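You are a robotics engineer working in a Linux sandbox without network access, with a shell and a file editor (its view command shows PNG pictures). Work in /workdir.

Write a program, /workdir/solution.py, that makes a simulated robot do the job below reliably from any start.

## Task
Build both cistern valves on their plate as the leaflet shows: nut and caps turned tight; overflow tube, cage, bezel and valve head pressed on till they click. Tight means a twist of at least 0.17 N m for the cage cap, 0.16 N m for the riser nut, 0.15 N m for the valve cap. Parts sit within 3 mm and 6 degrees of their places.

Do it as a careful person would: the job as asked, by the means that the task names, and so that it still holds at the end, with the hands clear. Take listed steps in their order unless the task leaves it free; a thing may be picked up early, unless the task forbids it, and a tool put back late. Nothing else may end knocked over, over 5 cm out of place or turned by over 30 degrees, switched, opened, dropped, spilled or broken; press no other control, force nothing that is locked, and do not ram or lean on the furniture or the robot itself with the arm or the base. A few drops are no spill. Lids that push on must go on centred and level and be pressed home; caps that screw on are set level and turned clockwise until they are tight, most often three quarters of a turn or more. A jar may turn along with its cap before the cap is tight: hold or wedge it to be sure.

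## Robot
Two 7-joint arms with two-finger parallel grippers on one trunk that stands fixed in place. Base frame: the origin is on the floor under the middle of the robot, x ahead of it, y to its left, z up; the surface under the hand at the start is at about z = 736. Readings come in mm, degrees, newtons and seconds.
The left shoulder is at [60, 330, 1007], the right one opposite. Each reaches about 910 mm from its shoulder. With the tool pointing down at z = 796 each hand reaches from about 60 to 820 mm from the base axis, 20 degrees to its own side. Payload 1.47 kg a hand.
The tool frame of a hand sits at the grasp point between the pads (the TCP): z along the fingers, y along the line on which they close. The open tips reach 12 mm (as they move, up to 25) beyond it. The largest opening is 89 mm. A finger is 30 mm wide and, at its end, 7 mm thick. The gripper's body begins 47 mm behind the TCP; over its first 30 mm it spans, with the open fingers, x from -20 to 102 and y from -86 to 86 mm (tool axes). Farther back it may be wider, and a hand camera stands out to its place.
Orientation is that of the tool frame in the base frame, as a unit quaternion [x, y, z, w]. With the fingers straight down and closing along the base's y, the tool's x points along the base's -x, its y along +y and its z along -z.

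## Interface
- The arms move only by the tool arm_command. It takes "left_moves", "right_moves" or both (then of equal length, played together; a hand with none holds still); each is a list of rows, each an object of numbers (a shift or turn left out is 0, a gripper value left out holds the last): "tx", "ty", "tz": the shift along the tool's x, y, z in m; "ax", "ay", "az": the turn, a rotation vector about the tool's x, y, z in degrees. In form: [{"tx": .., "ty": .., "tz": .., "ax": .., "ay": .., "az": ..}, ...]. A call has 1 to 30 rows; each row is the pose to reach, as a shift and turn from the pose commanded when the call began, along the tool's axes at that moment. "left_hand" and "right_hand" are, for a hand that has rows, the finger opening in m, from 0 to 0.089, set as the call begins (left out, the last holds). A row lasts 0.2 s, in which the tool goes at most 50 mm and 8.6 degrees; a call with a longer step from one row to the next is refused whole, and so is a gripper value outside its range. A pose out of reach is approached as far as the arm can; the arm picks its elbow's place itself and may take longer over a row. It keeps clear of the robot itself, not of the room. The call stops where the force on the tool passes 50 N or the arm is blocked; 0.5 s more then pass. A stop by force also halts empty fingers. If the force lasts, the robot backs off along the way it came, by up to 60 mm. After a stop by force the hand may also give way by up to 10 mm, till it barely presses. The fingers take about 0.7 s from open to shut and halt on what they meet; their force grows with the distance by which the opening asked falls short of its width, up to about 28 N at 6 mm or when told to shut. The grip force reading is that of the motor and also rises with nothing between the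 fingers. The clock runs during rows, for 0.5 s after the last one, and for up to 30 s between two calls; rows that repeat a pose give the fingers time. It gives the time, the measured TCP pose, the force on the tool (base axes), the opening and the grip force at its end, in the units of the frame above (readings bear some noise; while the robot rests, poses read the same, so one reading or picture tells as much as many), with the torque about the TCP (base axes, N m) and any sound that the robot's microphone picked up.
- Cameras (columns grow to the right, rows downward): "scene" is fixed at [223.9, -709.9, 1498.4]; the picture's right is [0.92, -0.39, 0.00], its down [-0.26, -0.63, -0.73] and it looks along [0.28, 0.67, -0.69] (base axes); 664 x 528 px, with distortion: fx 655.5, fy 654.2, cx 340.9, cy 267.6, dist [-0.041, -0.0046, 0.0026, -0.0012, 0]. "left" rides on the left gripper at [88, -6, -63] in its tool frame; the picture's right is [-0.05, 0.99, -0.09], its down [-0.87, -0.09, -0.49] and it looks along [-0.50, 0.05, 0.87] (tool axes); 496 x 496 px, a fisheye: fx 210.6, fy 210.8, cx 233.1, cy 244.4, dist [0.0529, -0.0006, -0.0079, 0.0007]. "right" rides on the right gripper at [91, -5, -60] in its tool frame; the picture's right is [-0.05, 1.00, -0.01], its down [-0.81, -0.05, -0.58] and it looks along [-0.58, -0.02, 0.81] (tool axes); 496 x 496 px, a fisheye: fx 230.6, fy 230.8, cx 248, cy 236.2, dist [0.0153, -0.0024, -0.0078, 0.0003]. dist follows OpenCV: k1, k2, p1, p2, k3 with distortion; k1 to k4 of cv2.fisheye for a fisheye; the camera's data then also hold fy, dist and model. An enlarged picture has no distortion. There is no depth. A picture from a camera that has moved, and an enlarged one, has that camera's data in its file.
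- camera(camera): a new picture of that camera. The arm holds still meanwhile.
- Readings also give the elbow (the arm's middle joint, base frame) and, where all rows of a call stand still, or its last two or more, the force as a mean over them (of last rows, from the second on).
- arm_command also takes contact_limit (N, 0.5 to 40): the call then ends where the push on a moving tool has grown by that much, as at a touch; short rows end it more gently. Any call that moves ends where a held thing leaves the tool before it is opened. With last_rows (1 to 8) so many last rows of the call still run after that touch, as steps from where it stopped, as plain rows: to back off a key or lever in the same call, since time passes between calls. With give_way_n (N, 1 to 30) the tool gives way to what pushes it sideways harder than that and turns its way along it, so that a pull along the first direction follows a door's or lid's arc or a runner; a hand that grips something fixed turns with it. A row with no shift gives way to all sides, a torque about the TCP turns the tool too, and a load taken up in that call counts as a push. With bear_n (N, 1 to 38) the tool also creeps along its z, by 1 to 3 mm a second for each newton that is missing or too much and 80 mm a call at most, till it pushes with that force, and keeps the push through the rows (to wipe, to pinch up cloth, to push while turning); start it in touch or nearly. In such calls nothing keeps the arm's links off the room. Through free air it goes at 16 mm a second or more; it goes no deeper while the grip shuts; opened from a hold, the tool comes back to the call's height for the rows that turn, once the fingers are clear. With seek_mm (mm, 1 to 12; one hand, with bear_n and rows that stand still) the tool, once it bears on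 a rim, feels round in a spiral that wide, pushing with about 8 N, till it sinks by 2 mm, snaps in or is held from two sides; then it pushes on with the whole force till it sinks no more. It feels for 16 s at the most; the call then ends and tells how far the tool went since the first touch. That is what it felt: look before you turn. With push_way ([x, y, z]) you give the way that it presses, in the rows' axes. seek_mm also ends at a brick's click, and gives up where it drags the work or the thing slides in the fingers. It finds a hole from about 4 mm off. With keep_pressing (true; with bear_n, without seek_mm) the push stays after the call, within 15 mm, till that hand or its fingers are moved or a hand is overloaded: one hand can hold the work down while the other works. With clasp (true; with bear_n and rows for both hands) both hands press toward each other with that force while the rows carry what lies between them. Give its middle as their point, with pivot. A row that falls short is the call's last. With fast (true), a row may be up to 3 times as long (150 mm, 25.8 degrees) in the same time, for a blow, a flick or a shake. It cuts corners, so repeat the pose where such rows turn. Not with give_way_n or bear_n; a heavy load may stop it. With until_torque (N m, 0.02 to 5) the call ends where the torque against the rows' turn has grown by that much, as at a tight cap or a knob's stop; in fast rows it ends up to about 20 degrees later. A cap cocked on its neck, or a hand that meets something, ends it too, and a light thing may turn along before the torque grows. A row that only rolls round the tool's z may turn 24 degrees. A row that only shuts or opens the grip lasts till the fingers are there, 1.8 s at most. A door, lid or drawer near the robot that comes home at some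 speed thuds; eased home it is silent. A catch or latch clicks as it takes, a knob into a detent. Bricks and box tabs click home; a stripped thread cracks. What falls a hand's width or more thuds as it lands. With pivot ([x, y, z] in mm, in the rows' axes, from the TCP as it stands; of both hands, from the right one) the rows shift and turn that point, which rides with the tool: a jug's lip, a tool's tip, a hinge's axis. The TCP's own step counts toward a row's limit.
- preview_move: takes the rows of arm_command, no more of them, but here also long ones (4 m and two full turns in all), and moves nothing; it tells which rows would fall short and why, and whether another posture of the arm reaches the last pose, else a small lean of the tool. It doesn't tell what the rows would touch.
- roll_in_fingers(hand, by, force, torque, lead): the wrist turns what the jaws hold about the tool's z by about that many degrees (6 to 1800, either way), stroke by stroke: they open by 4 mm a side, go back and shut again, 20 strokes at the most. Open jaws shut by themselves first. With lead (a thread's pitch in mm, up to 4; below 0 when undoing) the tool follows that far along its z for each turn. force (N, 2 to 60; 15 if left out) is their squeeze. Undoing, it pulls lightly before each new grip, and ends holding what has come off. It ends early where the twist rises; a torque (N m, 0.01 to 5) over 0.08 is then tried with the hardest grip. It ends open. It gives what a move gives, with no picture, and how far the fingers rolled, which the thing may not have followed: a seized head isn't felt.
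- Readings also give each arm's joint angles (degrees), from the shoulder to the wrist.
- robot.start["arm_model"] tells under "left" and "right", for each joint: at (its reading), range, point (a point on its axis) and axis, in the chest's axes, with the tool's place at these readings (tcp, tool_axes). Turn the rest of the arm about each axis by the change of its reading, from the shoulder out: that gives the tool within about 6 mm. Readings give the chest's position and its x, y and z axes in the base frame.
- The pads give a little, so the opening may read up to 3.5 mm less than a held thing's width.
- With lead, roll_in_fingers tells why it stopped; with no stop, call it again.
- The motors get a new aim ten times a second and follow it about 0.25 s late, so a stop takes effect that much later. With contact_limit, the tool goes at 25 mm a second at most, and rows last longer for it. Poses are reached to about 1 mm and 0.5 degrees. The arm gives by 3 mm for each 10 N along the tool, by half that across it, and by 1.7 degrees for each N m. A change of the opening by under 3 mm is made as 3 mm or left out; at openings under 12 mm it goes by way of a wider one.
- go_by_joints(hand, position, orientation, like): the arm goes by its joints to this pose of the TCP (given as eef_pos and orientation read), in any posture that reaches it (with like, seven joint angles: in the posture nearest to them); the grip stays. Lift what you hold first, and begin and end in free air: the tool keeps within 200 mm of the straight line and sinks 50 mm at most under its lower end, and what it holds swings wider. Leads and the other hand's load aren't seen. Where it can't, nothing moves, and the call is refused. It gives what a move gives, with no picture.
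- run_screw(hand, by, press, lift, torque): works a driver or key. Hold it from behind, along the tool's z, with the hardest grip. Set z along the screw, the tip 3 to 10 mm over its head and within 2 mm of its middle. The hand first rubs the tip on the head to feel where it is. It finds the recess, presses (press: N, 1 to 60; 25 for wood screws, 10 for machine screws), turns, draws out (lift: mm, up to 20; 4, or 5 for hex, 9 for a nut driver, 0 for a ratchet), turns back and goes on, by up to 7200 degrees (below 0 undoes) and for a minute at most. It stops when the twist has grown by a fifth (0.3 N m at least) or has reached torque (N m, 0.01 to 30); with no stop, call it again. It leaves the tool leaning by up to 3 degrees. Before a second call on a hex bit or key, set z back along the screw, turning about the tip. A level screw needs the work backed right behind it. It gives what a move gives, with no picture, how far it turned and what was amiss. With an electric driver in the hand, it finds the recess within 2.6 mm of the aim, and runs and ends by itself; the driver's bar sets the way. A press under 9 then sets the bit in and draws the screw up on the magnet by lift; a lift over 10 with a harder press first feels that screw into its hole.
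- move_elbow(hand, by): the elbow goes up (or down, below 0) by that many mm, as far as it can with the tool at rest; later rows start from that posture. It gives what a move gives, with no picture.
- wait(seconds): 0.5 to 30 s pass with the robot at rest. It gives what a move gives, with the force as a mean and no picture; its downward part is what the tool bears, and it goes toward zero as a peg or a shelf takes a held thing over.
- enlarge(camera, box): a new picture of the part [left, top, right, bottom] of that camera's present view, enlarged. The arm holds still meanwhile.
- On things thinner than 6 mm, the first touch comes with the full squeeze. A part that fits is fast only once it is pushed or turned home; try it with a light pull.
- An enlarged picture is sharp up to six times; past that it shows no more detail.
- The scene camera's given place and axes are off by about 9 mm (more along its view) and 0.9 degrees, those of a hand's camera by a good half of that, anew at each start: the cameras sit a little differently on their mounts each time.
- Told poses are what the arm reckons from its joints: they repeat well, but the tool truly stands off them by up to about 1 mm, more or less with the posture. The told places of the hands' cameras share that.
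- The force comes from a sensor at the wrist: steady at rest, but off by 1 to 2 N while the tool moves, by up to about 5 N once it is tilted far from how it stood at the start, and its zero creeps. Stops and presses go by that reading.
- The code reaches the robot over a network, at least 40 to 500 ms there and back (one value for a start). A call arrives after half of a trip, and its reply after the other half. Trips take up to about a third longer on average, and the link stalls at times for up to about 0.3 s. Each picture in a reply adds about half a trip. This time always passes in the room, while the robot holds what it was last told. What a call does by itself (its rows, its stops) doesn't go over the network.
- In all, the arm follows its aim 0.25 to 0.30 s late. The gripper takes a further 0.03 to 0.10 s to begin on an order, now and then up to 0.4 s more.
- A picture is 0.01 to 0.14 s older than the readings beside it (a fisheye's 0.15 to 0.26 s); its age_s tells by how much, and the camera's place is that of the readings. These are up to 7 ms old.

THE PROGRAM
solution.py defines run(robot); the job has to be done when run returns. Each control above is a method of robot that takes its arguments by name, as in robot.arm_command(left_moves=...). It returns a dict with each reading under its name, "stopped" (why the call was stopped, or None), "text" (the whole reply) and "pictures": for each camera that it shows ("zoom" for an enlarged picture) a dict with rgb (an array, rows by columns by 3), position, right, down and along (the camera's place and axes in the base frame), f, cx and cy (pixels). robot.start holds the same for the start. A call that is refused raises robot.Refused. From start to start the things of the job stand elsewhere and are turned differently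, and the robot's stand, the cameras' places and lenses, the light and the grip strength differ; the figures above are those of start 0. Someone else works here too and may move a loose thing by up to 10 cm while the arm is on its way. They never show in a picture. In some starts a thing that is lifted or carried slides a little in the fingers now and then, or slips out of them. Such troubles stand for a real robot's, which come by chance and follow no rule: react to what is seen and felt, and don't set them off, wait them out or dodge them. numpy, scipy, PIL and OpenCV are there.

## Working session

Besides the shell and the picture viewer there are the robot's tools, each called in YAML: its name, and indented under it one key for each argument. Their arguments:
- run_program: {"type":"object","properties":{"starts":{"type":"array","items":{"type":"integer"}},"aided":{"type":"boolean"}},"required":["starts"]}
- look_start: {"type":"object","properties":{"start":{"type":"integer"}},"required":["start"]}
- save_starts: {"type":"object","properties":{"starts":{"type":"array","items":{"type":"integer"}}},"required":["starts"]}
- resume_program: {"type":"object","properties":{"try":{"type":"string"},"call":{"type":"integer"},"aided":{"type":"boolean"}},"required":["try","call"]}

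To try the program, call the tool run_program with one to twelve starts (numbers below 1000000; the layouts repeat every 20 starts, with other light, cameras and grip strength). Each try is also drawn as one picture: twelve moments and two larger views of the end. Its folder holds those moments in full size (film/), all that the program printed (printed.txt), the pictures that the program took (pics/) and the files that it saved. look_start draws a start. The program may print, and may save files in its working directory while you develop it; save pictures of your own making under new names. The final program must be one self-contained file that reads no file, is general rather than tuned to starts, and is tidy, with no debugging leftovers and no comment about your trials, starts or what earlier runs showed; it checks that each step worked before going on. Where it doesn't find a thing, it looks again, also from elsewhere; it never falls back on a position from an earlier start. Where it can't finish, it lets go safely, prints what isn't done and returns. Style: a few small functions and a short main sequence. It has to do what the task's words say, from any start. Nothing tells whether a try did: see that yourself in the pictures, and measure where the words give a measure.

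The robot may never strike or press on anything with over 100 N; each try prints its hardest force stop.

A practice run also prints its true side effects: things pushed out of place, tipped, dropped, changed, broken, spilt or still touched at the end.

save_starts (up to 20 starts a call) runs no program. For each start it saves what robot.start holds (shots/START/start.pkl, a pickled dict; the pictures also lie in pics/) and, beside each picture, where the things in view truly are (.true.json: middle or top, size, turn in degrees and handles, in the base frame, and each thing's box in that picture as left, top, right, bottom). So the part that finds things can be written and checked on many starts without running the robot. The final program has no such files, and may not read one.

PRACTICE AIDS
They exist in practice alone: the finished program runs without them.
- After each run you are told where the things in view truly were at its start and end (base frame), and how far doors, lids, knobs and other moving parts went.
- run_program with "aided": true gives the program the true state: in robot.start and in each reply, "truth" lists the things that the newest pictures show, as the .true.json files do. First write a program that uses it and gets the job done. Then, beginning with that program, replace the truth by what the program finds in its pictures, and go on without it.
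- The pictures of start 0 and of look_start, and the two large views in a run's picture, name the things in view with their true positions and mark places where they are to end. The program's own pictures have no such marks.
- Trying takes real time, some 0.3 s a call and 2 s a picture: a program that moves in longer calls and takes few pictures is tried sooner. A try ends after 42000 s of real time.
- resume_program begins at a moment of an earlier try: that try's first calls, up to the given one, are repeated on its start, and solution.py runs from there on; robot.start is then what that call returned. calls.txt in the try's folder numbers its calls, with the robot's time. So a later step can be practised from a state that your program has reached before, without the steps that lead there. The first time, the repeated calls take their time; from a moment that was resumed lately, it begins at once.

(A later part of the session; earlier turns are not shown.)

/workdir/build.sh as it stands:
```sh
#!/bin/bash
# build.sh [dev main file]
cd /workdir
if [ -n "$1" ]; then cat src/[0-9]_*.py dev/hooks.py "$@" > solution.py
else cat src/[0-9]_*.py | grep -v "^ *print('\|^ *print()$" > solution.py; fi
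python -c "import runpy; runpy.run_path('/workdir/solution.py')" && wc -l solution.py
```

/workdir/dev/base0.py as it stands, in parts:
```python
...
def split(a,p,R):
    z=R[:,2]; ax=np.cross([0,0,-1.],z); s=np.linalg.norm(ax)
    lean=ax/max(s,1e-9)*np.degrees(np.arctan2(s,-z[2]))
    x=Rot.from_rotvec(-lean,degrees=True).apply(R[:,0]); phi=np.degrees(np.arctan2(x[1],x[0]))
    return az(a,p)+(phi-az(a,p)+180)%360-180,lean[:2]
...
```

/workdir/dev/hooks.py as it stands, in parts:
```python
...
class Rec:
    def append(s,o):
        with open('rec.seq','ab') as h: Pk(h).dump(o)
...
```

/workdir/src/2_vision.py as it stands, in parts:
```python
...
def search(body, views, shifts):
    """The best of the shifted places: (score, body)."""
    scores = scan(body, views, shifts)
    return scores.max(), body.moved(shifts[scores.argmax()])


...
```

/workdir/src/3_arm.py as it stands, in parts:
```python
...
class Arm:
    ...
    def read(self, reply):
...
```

```bash
cd /workdir && grep -n "untwist\|At the\|reach\|heard\|put_on\|after\|seek\|TRUE\|LOAD\|held\|measure" runs/081_start70/printed.txt | cut -c1-230 | tail -42; sed -n 1078,1090p runs/081_start70/calls.txt
```

```text
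8:  measure valve cage left 0.62 col 0.5 [ 1.67  1.44 -0.18]
12:  LOAD valve cage left 0.42 [0.06 0.14 0.16]
13:  held [-76.21   0.07  -7.86] [55.36 -0.08] [([-0.4, -0.5, 6.2], 102)] q [11.7, 44.1, -3.4, 83.0, 9.0, 44.4, 46.2]
17:  #1056 untwist right [49.9, -4.8, 1.7, 98.3, 0.0, 86.5, -0.2] None
23:  measure valve cage right 0.59 col 0.1 [ 0.2  -0.42  0.54]
27:  LOAD valve cage right 0.49 [-0.25 -0.09  0.22]
28:  held [65.38 -0.25 58.49] [-47.22   0.09] [([0.0, -0.2, 6.6], 102)] q [173.7, -56.0, -112.0, 137.2, 35.6, -42.8, -74.7]
34:At the valve cage: the right arm did not get where it should.
36:  LOAD valve cage right 0.44 [-0.35 -0.07 -0.04]
37:  held [65.25 -0.52 58.68] [-47.18  -0.04] [([-0.2, -0.7, 6.6], 71)] q [175.4, -69.0, -89.6, 91.2, 120.6, -58.1, -127.0]
46:  measure valve cage left 0.69 col 1.0 [ 0.5  -0.46 -0.22]
50:  LOAD valve cage left 0.60 [-0.05 -0.23 -0.17]
51:  held [-0.64 -0.04 94.04] [0.02 0.04] [([-0.5, 0.0, 6.6], 0)] q [-8.8, -6.7, 34.5, 142.8, 5.5, 42.9, -8.6]
53:  measure seat left 0.58 [ 0.45  0.29 -0.7 ]
55:  LOAD valve cage left 0.59 [ 0.27 -0.28  0.31]
56:  held [-0.91  0.25 93.74] [-0.06  0.01] [([-0.0, 0.4, 6.6], 0)] q [7.0, 24.6, 45.3, 91.6, -18.3, 71.5, 10.6]
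85:  seek False [469.4  -63.5  860.68]
86:At the valve cage: the valve cage does not go on.
88:  LOAD valve cage left 0.62 [-0.36 -0.05 -4.  ]
89:  held [-0.98 -0.12 97.74] [0.01 0.06] [([-0.3, 0.2, 6.4], 0)] q [11.2, 31.2, 38.3, 101.3, -22.8, 55.5, 13.8]
94:  measure valve cage left 0.64 col 0.9 [ 0.47  0.86 -0.44]
98:  LOAD valve cage left 0.64 [-0.21 -0.37  0.55]
99:  held [-1.12 -0.19 93.45] [0.37 0.14] [([-0.9, 0.0, 6.3], 0)] q [-11.6, 4.1, 27.6, 132.3, -2.6, 43.9, -1.8]
101:  measure seat left 0.56 [0.1  0.22 0.01]
103:  LOAD valve cage left 0.63 [ 0.    0.29 -0.08]
104:  held [-0.83 -0.2  93.54] [0.3  0.23] [([-0.2, 0.1, 6.3], 0)] q [9.3, 23.4, 42.0, 92.3, -16.4, 70.2, 5.3]
111:  seek True [469.5  -62.1  906.68]
113:  #1284 1921s arm_ l {} 1 [469.3, -62.6, 843.4] F [1.1, 0.6, 21.7] M [-0.03, -0.07, -0.11] w 48.8 27.3  {'heard': 'snap'}
115: put_on valve cage [ 0.37  0.33 -2.56] low -4.0 rise 105.7
119:  #1293 untwist right [35.4, -5.1, -3.8, 98.6, -0.4, 86.2, 0.3] None
122: after 0.65 col 0.5 [ 0.03 -0.32 -0.1 ] right valve cage hid 0.22
123: TRUE valve cage [470.0, -63.0, 810.0] yaw -111.0 tilt 0 levels [  3.04 120.38]
1078 1639.8 s arm_command
1079 1647.6 s arm_command
1080 1649.8 s arm_command
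1081 1650.8 s arm_command
1082 1653.0 s arm_command
1083 1654.4 s arm_command
1084 1657.5 s arm_command
1085 1658.9 s arm_command
1086 1659.1 s enlarge
1087 1661.0 s arm_command
1088 1662.8 s arm_command
1089 1663.1 s enlarge
1090 1664.8 s arm_command
```

```bash
cd /workdir && python - <<'E'
import glob,re
for f in sorted(glob.glob('runs/07[6-9]_*/printed.txt')+glob.glob('runs/08*_*/printed.txt')):
    t=open(f).read()
    m=re.search(r'== valve cage.*?(?=\n== )',t,re.S)
    if not m: continue
    out=[]
    for l in m.group(0).split('\n'):
        if l.startswith('  lower') :
            hs=re.findall(r'(-?[\d.]+)<([\d.]+)>(\S*)',l); a=re.search(r'\[(.*?)\]',l).group(1).split()
            if len(a)==4: out.append('mouth %s touch %s'%(a[2],hs[-1]))
        if l.startswith('  seek'): out.append(l.split()[1])
        if l.startswith(' put_on'): out.append(l[18:45])
    print(f[5:-12],out)
E
sed -n 104,116p runs/081_start70/printed.txt | cut -c1-400
```

```text
076_start53 ["mouth 7.49 touch ('1.4', '0.2', '1(0)')", ' [-0.37  0.57 -0.32] low -4']
077_start25 ["mouth 8.14 touch ('1.3', '0.2', '')", ' [-0.05 -0.23 -0.63] low -4']
077_start44 ["mouth 7.45 touch ('1.6', '0.4', '1(0)')", ' [-0.02  0.67 -0.14] low -4']
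077_start45 ["mouth 8.12 touch ('0.6', '0.4', '0(1)')", ' [ 0.48  0.56 -5.32] low -4']
077_start47 ["mouth 8.18 touch ('1.5', '0.4', '3(0)')", ' [ 0.04  0.21 -1.86] low -4']
077_start48 ["mouth 8.07 touch ('2.0', '0.2', '1(0)')", ' [ 0.61 -0.59  0.44] low -4']
077_start49 ["mouth 7.58 touch ('0.8', '0.3', '')", ' [-0.02 -0.15 -0.9 ] low -4']
077_start51 ["mouth 7.7 touch ('1.4', '0.8', '1(1)')", ' [ 0.58 -0.54 -3.31] low -4']
077_start52 ["mouth 7.51 touch ('22.8', '0.4', '')", 'True', "mouth 7.51 touch ('1.1', '1.0', '1(0)')", ' [-0.47  0.71 -5.75] low -4']
077_start54 ["mouth 7.47 touch ('2.4', '0.3', '4(1)')", ' [ 0.4  -0.33  1.27] low -4']
077_start57 ["mouth 8.18 touch ('30.7', '0.4', '1(0)')", 'True', "mouth 8.18 touch ('6.2', '0.5', '4(0)')", 'False', "mouth 8.18 touch ('2.0', '0.4', '')", ' [ 1.2  -0.44  0.33] low -4']
078_start55 ["mouth 7.71 touch ('1.9', '0.3', '1(0)')", ' [-0.68 -0.08 -6.98] low -4']
079_start25 ["mouth 8.14 touch ('1.6', '0.8', '3(0)')", ' [0.37 0.36 0.34] low -4.0 ']
079_start58 ["mouth 8.09 touch ('1.5', '0.1', '1(0)')", ' [-0.75  0.92 -6.89] low -4']
079_start60 ["mouth 7.26 touch ('1.5', '0.2', '1(0)')", ' [0.23 0.22 0.25] low -4.0 ']
079_start61 ["mouth 7.56 touch ('2.0', '0.2', '1(0)')", ' [0.44 0.45 0.01] low -4.0 ']
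079_start62 ["mouth 8.17 touch ('2.4', '0.2', '3(0)')", ' [ 0.24 -0.08  0.69] low -4']
079_start63 ["mouth 7.98 touch ('1.9', '0.4', '')", ' [ 0.03 -0.28 -4.41] low -4']
079_start64 ["mouth 7.46 touch ('1.2', '0.3', '1(1)')", ' [ 0.36  0.42 -5.71] low -4']
079_start71 ["mouth 7.72 touch ('1.4', '0.2', '4(1)')", ' [-0.27  0.28  0.11] low -4']
079_start73 ["mouth 7.49 touch ('2.1', '0.1', '1(0)')", ' [ 0.13 -0.19  0.74] low -4']
079_start75 ["mouth 7.71 touch ('0.6', '0.5', '0(1)')", ' [-0.29 -0.37 -0.96] low -4']
079_start78 ["mouth 8.1 touch ('2.1', '0.4', '4(1)')", ' [ 0.23  0.53 -5.14] low -4']
080_start65 ["mouth 8.12 touch ('1.4', '0.4', '')", ' [ 0.53 -0.57  0.19] low -4']
080_start66 ["mouth 8.09 touch ('1.1', '0.3', '3(0)')", ' [ 0.48 -0.24 -0.72] low -4']
080_start67 ["mouth 8.2 touch ('1.4', '0.1', '3(1)')", ' [-0.92 -0.62 -6.93] low -4']
080_start68 ["mouth 8.08 touch ('1.7', '0.1', '')", ' [-0.22  0.46 -5.61] low -4']
080_start69 ["mouth 7.58 touch ('2.0', '0.4', '3(0)')", ' [ 0.06 -0.36 -8.93] low -4']
080_start71 ["mouth 7.72 touch ('1.0', '0.2', '4(0)')", ' [ 0.56  0.12 -0.41] low -4']
080_start72 ["mouth 7.51 touch ('1.4', '0.4', '3(1)')", ' [ 0.1  -0.05 -4.47] low -4']
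080_start74 ["mouth 7.48 touch ('2.4', '0.3', '1(1)')", ' [-0.08 -0.49  0.8 ] low -4']
080_start76 ["mouth 8.2 touch ('0.7', '0.3', '3(0)')", ' [-0.13 -0.45 -4.82] low -4']
080_start77 ["mouth 8.16 touch ('1.8', '0.3', '4(1)')", ' [ 1.11 -0.73  0.38] low -4']
080_start79 ["mouth 7.26 touch ('1.3', '0.8', '1(0)')", ' [-0.19  0.43 -4.91] low -4']
081_start70 ["mouth 7.4 touch ('5.5', '0.2', '')", 'False', "mouth 7.4 touch ('56.8', '0.6', '1(1)')", 'True', "mouth 7.4 touch ('1.6', '1.3', '3(1)')", ' [ 0.37  0.33 -2.56] low -4']
  held [-0.83 -0.2  93.54] [0.3  0.23] [([-0.2, 0.1, 6.3], 0)] q [9.3, 23.4, 42.0, 92.3, -16.4, 70.2, 5.3]
  #1249 1880s arm_ l {'contact_limit': 3} 22 [469.8, -63.6, 902.8] F [-0.5, 0.6, 0.6] M [-0.05, -0.06, -0.02] w 48.8 27.5 stopped in row 18 (left hand): the force on the tool changed by as much as  
  lower #1249 [ -4.   105.75   7.4    2.  ] 108.8<0.2> 107.2<0.3> 106.2<0.2> 106.0<0.8> 104.7<0.4> 103.5<0.3> 103.2<0.8> 102.1<0.4> 56.8<0.6>1(1) end [0.72 0.68]
  press #1253 [  6.   906.08] 8.9:3(0,-0) 8.8:6(1,-0) 8.7:8(1,-0) 8.9:0(0,-0) drift [0. 0.]
  #1256 1889s arm_ l {'contact_limit': 2} 6 [470.8, -64.2, 903.0] F [-0.5, 0.1, 0.2] M [-0.01, -0.07, -0.02] w 48.8 28.1 stopped in row 6 (left hand): the force on the tool changed by as much as w 
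  press #1259 [  6.   906.08] 9.2:3(0,0) 9.1:7(0,0) 9.3:1(-0,0) drift [-0.2  0.1]
  press #1263 [  6.   906.08] 6.7:-0(-0,0) drift [-0.1  0. ]
  seek True [469.5  -62.1  906.68]
  lower #1275 [ -4.   105.75   7.4    2.  ] 9.5<0.4> 8.8<0.7> 8.4<0.4> 7.0<0.2> 6.3<0.6> 5.1<0.4> 5.0<0.4> 4.0<0.5>0(1) 2.8<0.3>0(2) 1.7<0.6>0(1) 1.5<0.8>2(1) 1.6<1.3>3(1) end [0.93 0.93]
  #1284 1921s arm_ l {} 1 [469.3, -62.6, 843.4] F [1.1, 0.6, 21.7] M [-0.03, -0.07, -0.11] w 48.8 27.3  {'heard': 'snap'}
  press #1285 [ 28.   848.24] 53.8:6(0,-0) 53.8:8(2,-0) 53.8:11(1,-0) 53.7:14(2,-0) 53.7:17(1,0) 53.6:20(-0,0) 53.5:22(0,0) 52.7:24(-0,-1) 49.7:22(1,0)snap 49.7:-0(2,-0) drift [0.  0.7]
 put_on valve cage [ 0.37  0.33 -2.56] low -4.0 rise 105.7
  #1290 ['right: row 12 (row 12: joint 1, 6 at its end (1 is at the shoulder); short by 18.0 mm and 2.0 degrees)'] [175.4, -55.8, -96.2, 72.3, 124.3, -94.8, -140.4]
```

```bash
cd /workdir && ./build.sh && python - <<'E'
import ast,re,collections
src=open('solution.py').read(); t=ast.parse(src)
names=collections.Counter(re.findall(r'[A-Za-z_]\w*',src))
for n in ast.walk(t):
    if isinstance(n,(ast.FunctionDef,ast.ClassDef)) and names[n.name]<2: print('unused',n.name)
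    if isinstance(n,ast.FunctionDef):
        st={x.id for x in ast.walk(n) if isinstance(x,ast.Name) and isinstance(x.ctx,ast.Store)}|{a.arg for a in n.args.args}
        ld={x.id for x in ast.walk(n) if isinstance(x,ast.Name) and isinstance(x.ctx,ast.Load)}
        if st-ld-{'_','self'}: print(n.name,'unused locals',st-ld-{'_','self'})
    if isinstance(n,(ast.Import,ast.ImportFrom)):
        for a in n.names:
            if names[a.asname or a.name]<2: print('unused import',a.name)
print(max(len(l) for l in src.split('\n')), [w for w in ('open(','truth','pickle') if w in src])
E
cat src/2_vision.py src/4_survey.py
```

```text
1655 solution.py
calibrate unused locals {'bench'}
136 []


# ---------------------------------------------------------------- seeing

PIXEL = 0.6  # mm a pixel at which outlines are searched for


@dataclass(eq=False)
class View:
    """A pinhole picture, with the camera's place and what rides in front of it: the hand and its load."""
    image: np.ndarray
    eye: np.ndarray
    axes: np.ndarray
    focal: float
    centre: np.ndarray
    riders: list
    white: np.ndarray
    directions: np.ndarray = None

    def project(self, points):
        local = (points - self.eye) @ self.axes
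        return local[..., :2] / local[..., 2:] * self.focal + self.centre

    def sample(self, image, points, outside=np.nan):
        return cv2.remap(image, self.project(points).astype("f"), None, cv2.INTER_LINEAR, borderValue=(outside,) * 3)

    def edge_map(self, near):
        """For each pixel, how clear an edge is and which way it runs (as a doubled angle)."""
        if self.directions is None:
            size = max(1, PIXEL * self.focal / ((near - self.eye) @ self.axes[:, 2]))
            image = cv2.GaussianBlur(self.image, (0, 0), 0.6 * size)
            slope = (cv2.Sobel(image, -1, 1, 0) + 1j * cv2.Sobel(image, -1, 0, 1)) * np.float32(size / 8)
            square = np.nan_to_num((slope ** 2).sum(2) * (image.mean(2) + 25) ** -2)
            square /= abs(square) + 0.03 ** 2
            self.directions = cv2.GaussianBlur(np.dstack([square.real, square.imag]), (0, 0), size)
        return self.directions

    def shows(self, points, others=()):
        shown = (self.sample(self.image, points[None])[0, :, 0] >= 0) & ((points - self.eye) @ self.axes[:, 2] > 0)
        for thing in (*self.riders, *others):
            shown[shown] = ~thing.hides(points[shown], self.eye)
        return shown

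    def outline(self, body, others=(), count=48):
        """The body's edge points that this view can show, their tangents and weights."""
        points, tangents, contour = body.outline(self.eye, count)
        shown = self.shows(points, others)
        return points[shown], tangents[shown], np.where(contour[shown], 1, 0.25)

    def edges(self, points, tangents, span):
        """The way across the outline at each point, how far off the nearest edge is, and how clear."""
        across = unit(np.cross(points - self.eye, tangents))
        step = max(span / 8, 0.6 * np.median((points - self.eye) @ self.axes[:, 2]) / self.focal)
        offsets = np.arange(-9, 10) * step
        line = points[:, None] + offsets[:, None] * across[:, None]
        values = sum(self.sample(self.image, line + k * tangents[:, None]) for k in (-0.6, 0, 0.6)) / 3
        change = np.nan_to_num(norm(values[:, 2:] - values[:, :-2]) / (values.mean((1, 2))[:, None] + 25))
        a, b, c = change[:, :-2], change[:, 1:-1], change[:, 2:]
        peaks = b * (b >= np.maximum(a, c))
        best = np.arange(len(points)), (peaks * np.exp(-(offsets[2:-2] / span) ** 2)).argmax(1)
        fine = np.clip(0.5 * (c - a) / (2 * b - a - c + 1e-9), -1, 1)
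        return across, offsets[2:-2][best[1]] + step * fine[best], np.minimum(peaks[best] / 0.08, 1) ** 2

    def tint(self, points):
        red, green, blue = np.log(np.median(np.nan_to_num(self.sample(self.image, points[None])[0]), 0) + 8)
        return np.array([red - green, blue - green])

    def off_colour(self, body, others=()):
        """How far the picture's colour is from the body's, in multiples of the usual spread."""
        points, tint = body.skin[self.shows(body.skin, (body, *others))], np.array(TINTS.get(body.name, (0.05, -0.05)))
        return norm(self.tint(points) - self.white - tint) / (0.08 + 0.25 * norm(tint)) if len(points) else 0


def mosaic(views, level):
    """Joins pictures taken from one place into one that looks straight down."""
    eye = views[0].eye
    xs, ys = np.arange(360, -190, -PIXEL), np.arange(330, -330, -PIXEL)
    points = (grid(xs, ys, [level - eye[2]]) + eye).reshape(len(xs), len(ys), 3)
    inset = np.minimum(np.arange(496), np.arange(496)[::-1])
    feather = np.clip(np.minimum.outer(inset, inset) - 1, 0, 25).astype("f")
    image = total = 0
    for view in views:
        weight = view.sample(feather, points, 0)[..., None]
        image, total = image + weight * view.sample(view.image, points, 0), total + weight
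    return View(image / np.where(total > 0, total, np.nan), eye, frame(-UP, heading(-90)), (eye[2] - level) / PIXEL,
                np.array([ys[0], xs[0]]) / PIXEL, views[0].riders, views[0].white)


def scan(body, views, shifts, others=()):
    """For each of the body's shifted places, how well the edges there run along its outline."""
    scores, total = np.zeros(len(shifts)), 10
    for view in views:
        points, tangents, weights = view.outline(body, others, 24)
        if len(points):
            way = (unit(view.project(points + tangents) - view.project(points)) @ [1, 1j]) ** 2
            found = view.sample(view.edge_map(body.middle), points + shifts[:, None], 0)
            scores -= (found[..., 0] * way.real + found[..., 1] * way.imag) @ weights
            total += weights.sum()
    return scores / total


def search(body, views, shifts):
    """The best of the shifted places: (score, body)."""
    scores = scan(body, views, shifts)
    return scores.max(), body.moved(shifts[scores.argmax()])


def fit(body, views, shift, tilt=0, others=()):
    """Draws the outline onto the edges; gives the share of it that then lies on edges, and the body.

    Shift (to the picture's right, ahead, up) and tilt say how far off the first guess may be.
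    """
    ways = np.kron(np.eye(2), frame(UP, views[0].axes[:, 0]))
    trust = ways / (np.array([*shift, tilt, tilt, tilt]) + 1e-3) ** 2 @ ways.T
    change, match = np.zeros(6), 0
    for span in (2, 1.4, 1, 0.7, 0.5, 0.5):
        matrix, vector, match, total = trust.copy(), -trust @ change, 0, 10
        for view in views:
            points, tangents, weights = view.outline(body, others)
            if len(points):
                across, offsets, clear = view.edges(points, tangents, span)
                slopes = np.c_[across, np.radians(np.cross(points - body.middle, across))]
                match, total = match + weights @ (clear * np.exp(-(offsets / 0.5) ** 2)), total + weights.sum()
                weights = 4 * weights * clear / (1 + (3 * offsets / span) ** 2) ** 2
                matrix += slopes.T * weights @ slopes
                vector += slopes.T @ (weights * offsets)
        step = np.linalg.solve(matrix, vector)
        change, match = change + step, match / total
        axis = turn(step[3:6]) @ body.axis
        body = replace(body, foot=body.middle + step[:3] - axis * body.height / 2, axis=axis)
    return match, body


def locate(body, views, shifts, shift, tilt, others=()):
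    """Fits the body where it is expected and at the likeliest of the shifted places: (match, body)."""
    scores, fits = scan(body, views, shifts, others), []
    for _ in range(5):
        best = shifts[scores.argmax()]
        scores[norm(shifts - best) < 1.3] = -1
        fits.append(fit(body.moved(best), views, shift, tilt, others))
    near, far = fit(body, views, shift, tilt, others), max(fits, key=first)
    return far if far[0] > near[0] + 0.05 else near


def around(reach, rise=0, step=1.0):
    """Shifts to all sides, and up and down."""
    ways = [step * np.arange(-(limit // step), limit // step + 1) for limit in (reach, reach, rise)]
    return grid(*ways)


def first(pair):
    return pair[0]


# ---------------------------------------------------------------- what lies where

CELL = 1.5
PLATE = grid(np.linspace(-117.3, 126.7, 50), np.linspace(-57.2, 57.2, 24), [0])  # from between its two posts
PLATE_HEIGHT = 11.2


def bare_table(views, ground):
    """Which of the ground points show as smooth table in some view."""
    bare = np.zeros(ground.shape[:2], bool)
    for view in views:
        edges = norm(view.sample(view.edge_map(ground[0, 0]), ground)) + 0 * view.sample(view.image, ground)[..., 0]
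        labels = ndimage.label(ndimage.binary_erosion(edges < 0.15 + 3 * np.nanmedian(edges)))[0]
        bare |= ndimage.binary_dilation(labels == np.bincount(labels.ravel())[1:].argmax() + 1, iterations=2)
    return bare


def grown(mask, by):
    if by < 0:
        return ~grown(~mask, -by)
    return ndimage.distance_transform_edt(~mask) * CELL <= by


def rests(name, scale, fallen):
    """The ways in which a part can rest on the origin."""
    upright = Body(name, np.zeros(3), UP, scale)
    sides = list(lying(name, scale, range(0, 360, 4 if upright.height > 60 else 8)))
    return [upright] + [upright.reversed] * (fallen and not upright.shape.symmetric) + sides * bool(fallen or upright.shape.height > 95)


def sightings(poses, views, cells, covered):
    """The likeliest places of a part among the cells: [(match, body, the view that shows it best)]."""
    found = []
    for pose in poses:
        places = cells
        for end in () if pose.standing else (pose.foot, pose.top):
            places = places[covered(places + 0.8 * end)]
        patches = (places // [70, 70, 5]) @ [100, 1, 10000]
        for patch in np.unique(patches):
            shifts = places[patches == patch]
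            body = pose.moved(shifts.mean(0))
            near = sorted(views, key=lambda view: norm(view.eye - body.foot))[:4]
            near = [view for view in near if view.shows(body.middle[None])[0]]
            found += [(*search(body, near[:2], shifts - shifts.mean(0)), near)] if near else []
    return [(*max((fit(pose, near[:3], *leeway(body)) for pose in slopes(body)), key=first), near[0])
            for _, body, near in sorted(found, key=first)[-10:]]


def slopes(body):
    """The body, and if it lies, also at the other slopes that a rib or the plate's edge under it would give."""
    return [body.spun(angle * unit(np.cross(UP, body.axis))) for angle in ([0] if body.standing else [0, -4, 4, -8, 8])]


def leeway(body):
    """How far the place and the tilt of a part on the table may be off its first guess."""
    return ((3, 3, 0.7), 0) if body.standing else ((3, 3, 3), 5)


class Bench:
    """What is known of the table and of the things on it."""

    def __init__(self):
        self.level, self.scale = 740.0, 1.0
        self.fitted, self.loose = {}, {}
        self.clicks = 0  # how many the fitted parts have given
        self.hands = []  # that hold a valve meanwhile
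        self.fallen = set()  # the parts that have left the fingers, and may now lie any way
        self.misses = []  # sightings that a closer look did not bear out
        self.failed = []  # grips that did not work
        self.clutter = self.spots = np.zeros((0, 3))

    @property
    def plate(self):
        seat, inlet = self.fitted["seat"].foot, self.fitted["inlet"].foot
        return (seat + inlet) / 2 + self.scale * PLATE @ frame(UP, seat - inlet).T

    def obstacles(self, *but):
        bodies = [body for name, body in {**self.fitted, **self.loose}.items() if name not in but]
        return np.vstack([self.clutter] + [thing.skin for thing in bodies + self.hands])

    def beside(self, body):
        """The obstacles other than the body and the valve that it is on."""
        return self.obstacles(body.name, *[other.name for other in self.stack(body)])

    def home(self, step):
        """The part of this step where it belongs."""
        post = self.fitted[step.post]
        level = min(body.foot[2] for body in (post, *self.stack(post))) + step.level * self.scale
        return Body(step.name, post.top * FLAT + level * UP, UP, self.scale)

    def stack(self, body):
        """The other fitted things on the same axis."""
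        return [other for other in self.fitted.values()
                if other.name != body.name and norm((other.foot - body.foot) * FLAT) < 30]

    def recentre(self, post):
        """Notes where a fitted thing was just seen, and the rest of its valve with it."""
        level = self.fitted[post.name].foot[2]
        for body in self.stack(post):
            self.fitted[body.name] = replace(body, foot=post.foot + (body.foot[2] - level) * UP, axis=UP)
        self.fitted[post.name] = post

    def take_stock(self, views, names, least=0.12):
        """Finds the named parts in the overviews, and at first what else there is to keep clear of."""
        xs, ys = np.arange(100, 1040, CELL), np.arange(-750, 750, CELL)
        ground = grid(xs, ys, [self.level]).reshape(len(xs), len(ys), 3)
        bare = ~grown(grown(~bare_table(views, ground), -2), 2)
        plate = cKDTree(self.plate[:, :2]).query(ground[..., :2], distance_upper_bound=4)[0] < 4
        large = grown(grown(~bare & ~plate, -60), 64)
        covered = grown(grown(~bare & ~plate & ~large, 18), -16)
        cells, wide = ground[grown(covered, -4)], grown(covered | plate, 3)
        if self.fallen & set(names):
            posts = np.array([self.fitted[post].foot for post in ("seat", "inlet")])
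            deck = ground[plate] * FLAT + posts[0] * UP
            cells = np.vstack([cells, deck[(norm(deck[:, None] - posts) > [42, 22]).all(1)]])

        def is_covered(points):
            return wide[tuple(np.clip(((points - ground[0, 0])[:, :2] / CELL).astype(int), 0, [len(xs) - 1, len(ys) - 1]).T)]

        guesses = []
        for name in names:
            poses = rests(name, self.scale, name in self.fallen)
            for match, body, view in sightings(poses, views, cells, is_covered):
                doubt = sum(miss.name == name and overlap(miss, body) for miss in self.misses)
                doubt += 0.5 * (name in self.fallen and not body.upright)
                guesses.append((match - 0.03 * view.off_colour(body) ** 2 - 0.1 * doubt, body))
        for score, body in sorted(guesses, key=first, reverse=True):
            if score > least and body.name not in self.loose and not any(overlap(body, b) for b in self.loose.values()):
                self.loose[body.name] = body
        if len(self.spots):
            return
        known = [self.plate]
        for body in self.loose.values():
            eye = min((view.eye for view in views), key=lambda eye: norm(eye - body.middle))
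            known += [body.skin, eye + (body.skin - eye) * (self.level - eye[2]) / (body.skin - eye)[:, 2:]]
        known = cKDTree(np.vstack(known)[:, :2])
        odd = ground[::3, ::3][(~bare & ~large)[::3, ::3]]
        odd = odd[known.query(odd[:, :2])[0] > 14] + 13 * UP
        depth = np.cumsum(ndimage.maximum_filter1d(large, 30, 1) & (xs[:, None] > self.plate[:, 0].max()), 0) * CELL
        leaflet = (ground + 2.4 * depth[..., None] * UP)[::3, ::8][((depth > 0) & (depth < 120))[::3, ::8]]
        self.clutter = np.vstack([self.plate, odd, leaflet[abs(leaflet[:, 1] - self.plate[:, 1].mean()) < 450]])
        self.spots = ground[::16, ::16][grown(~large & ~plate, -45)[::16, ::16]]


def overlap(a, b):
    """Whether two parts would have to be in each other."""
    cores = [np.linspace(body.foot, body.top, 9)[2:-2] * FLAT for body in (a, b)]
    return norm(cores[0][:, None] - cores[1]).min() < 0.6 * (a.radius + b.radius)
```

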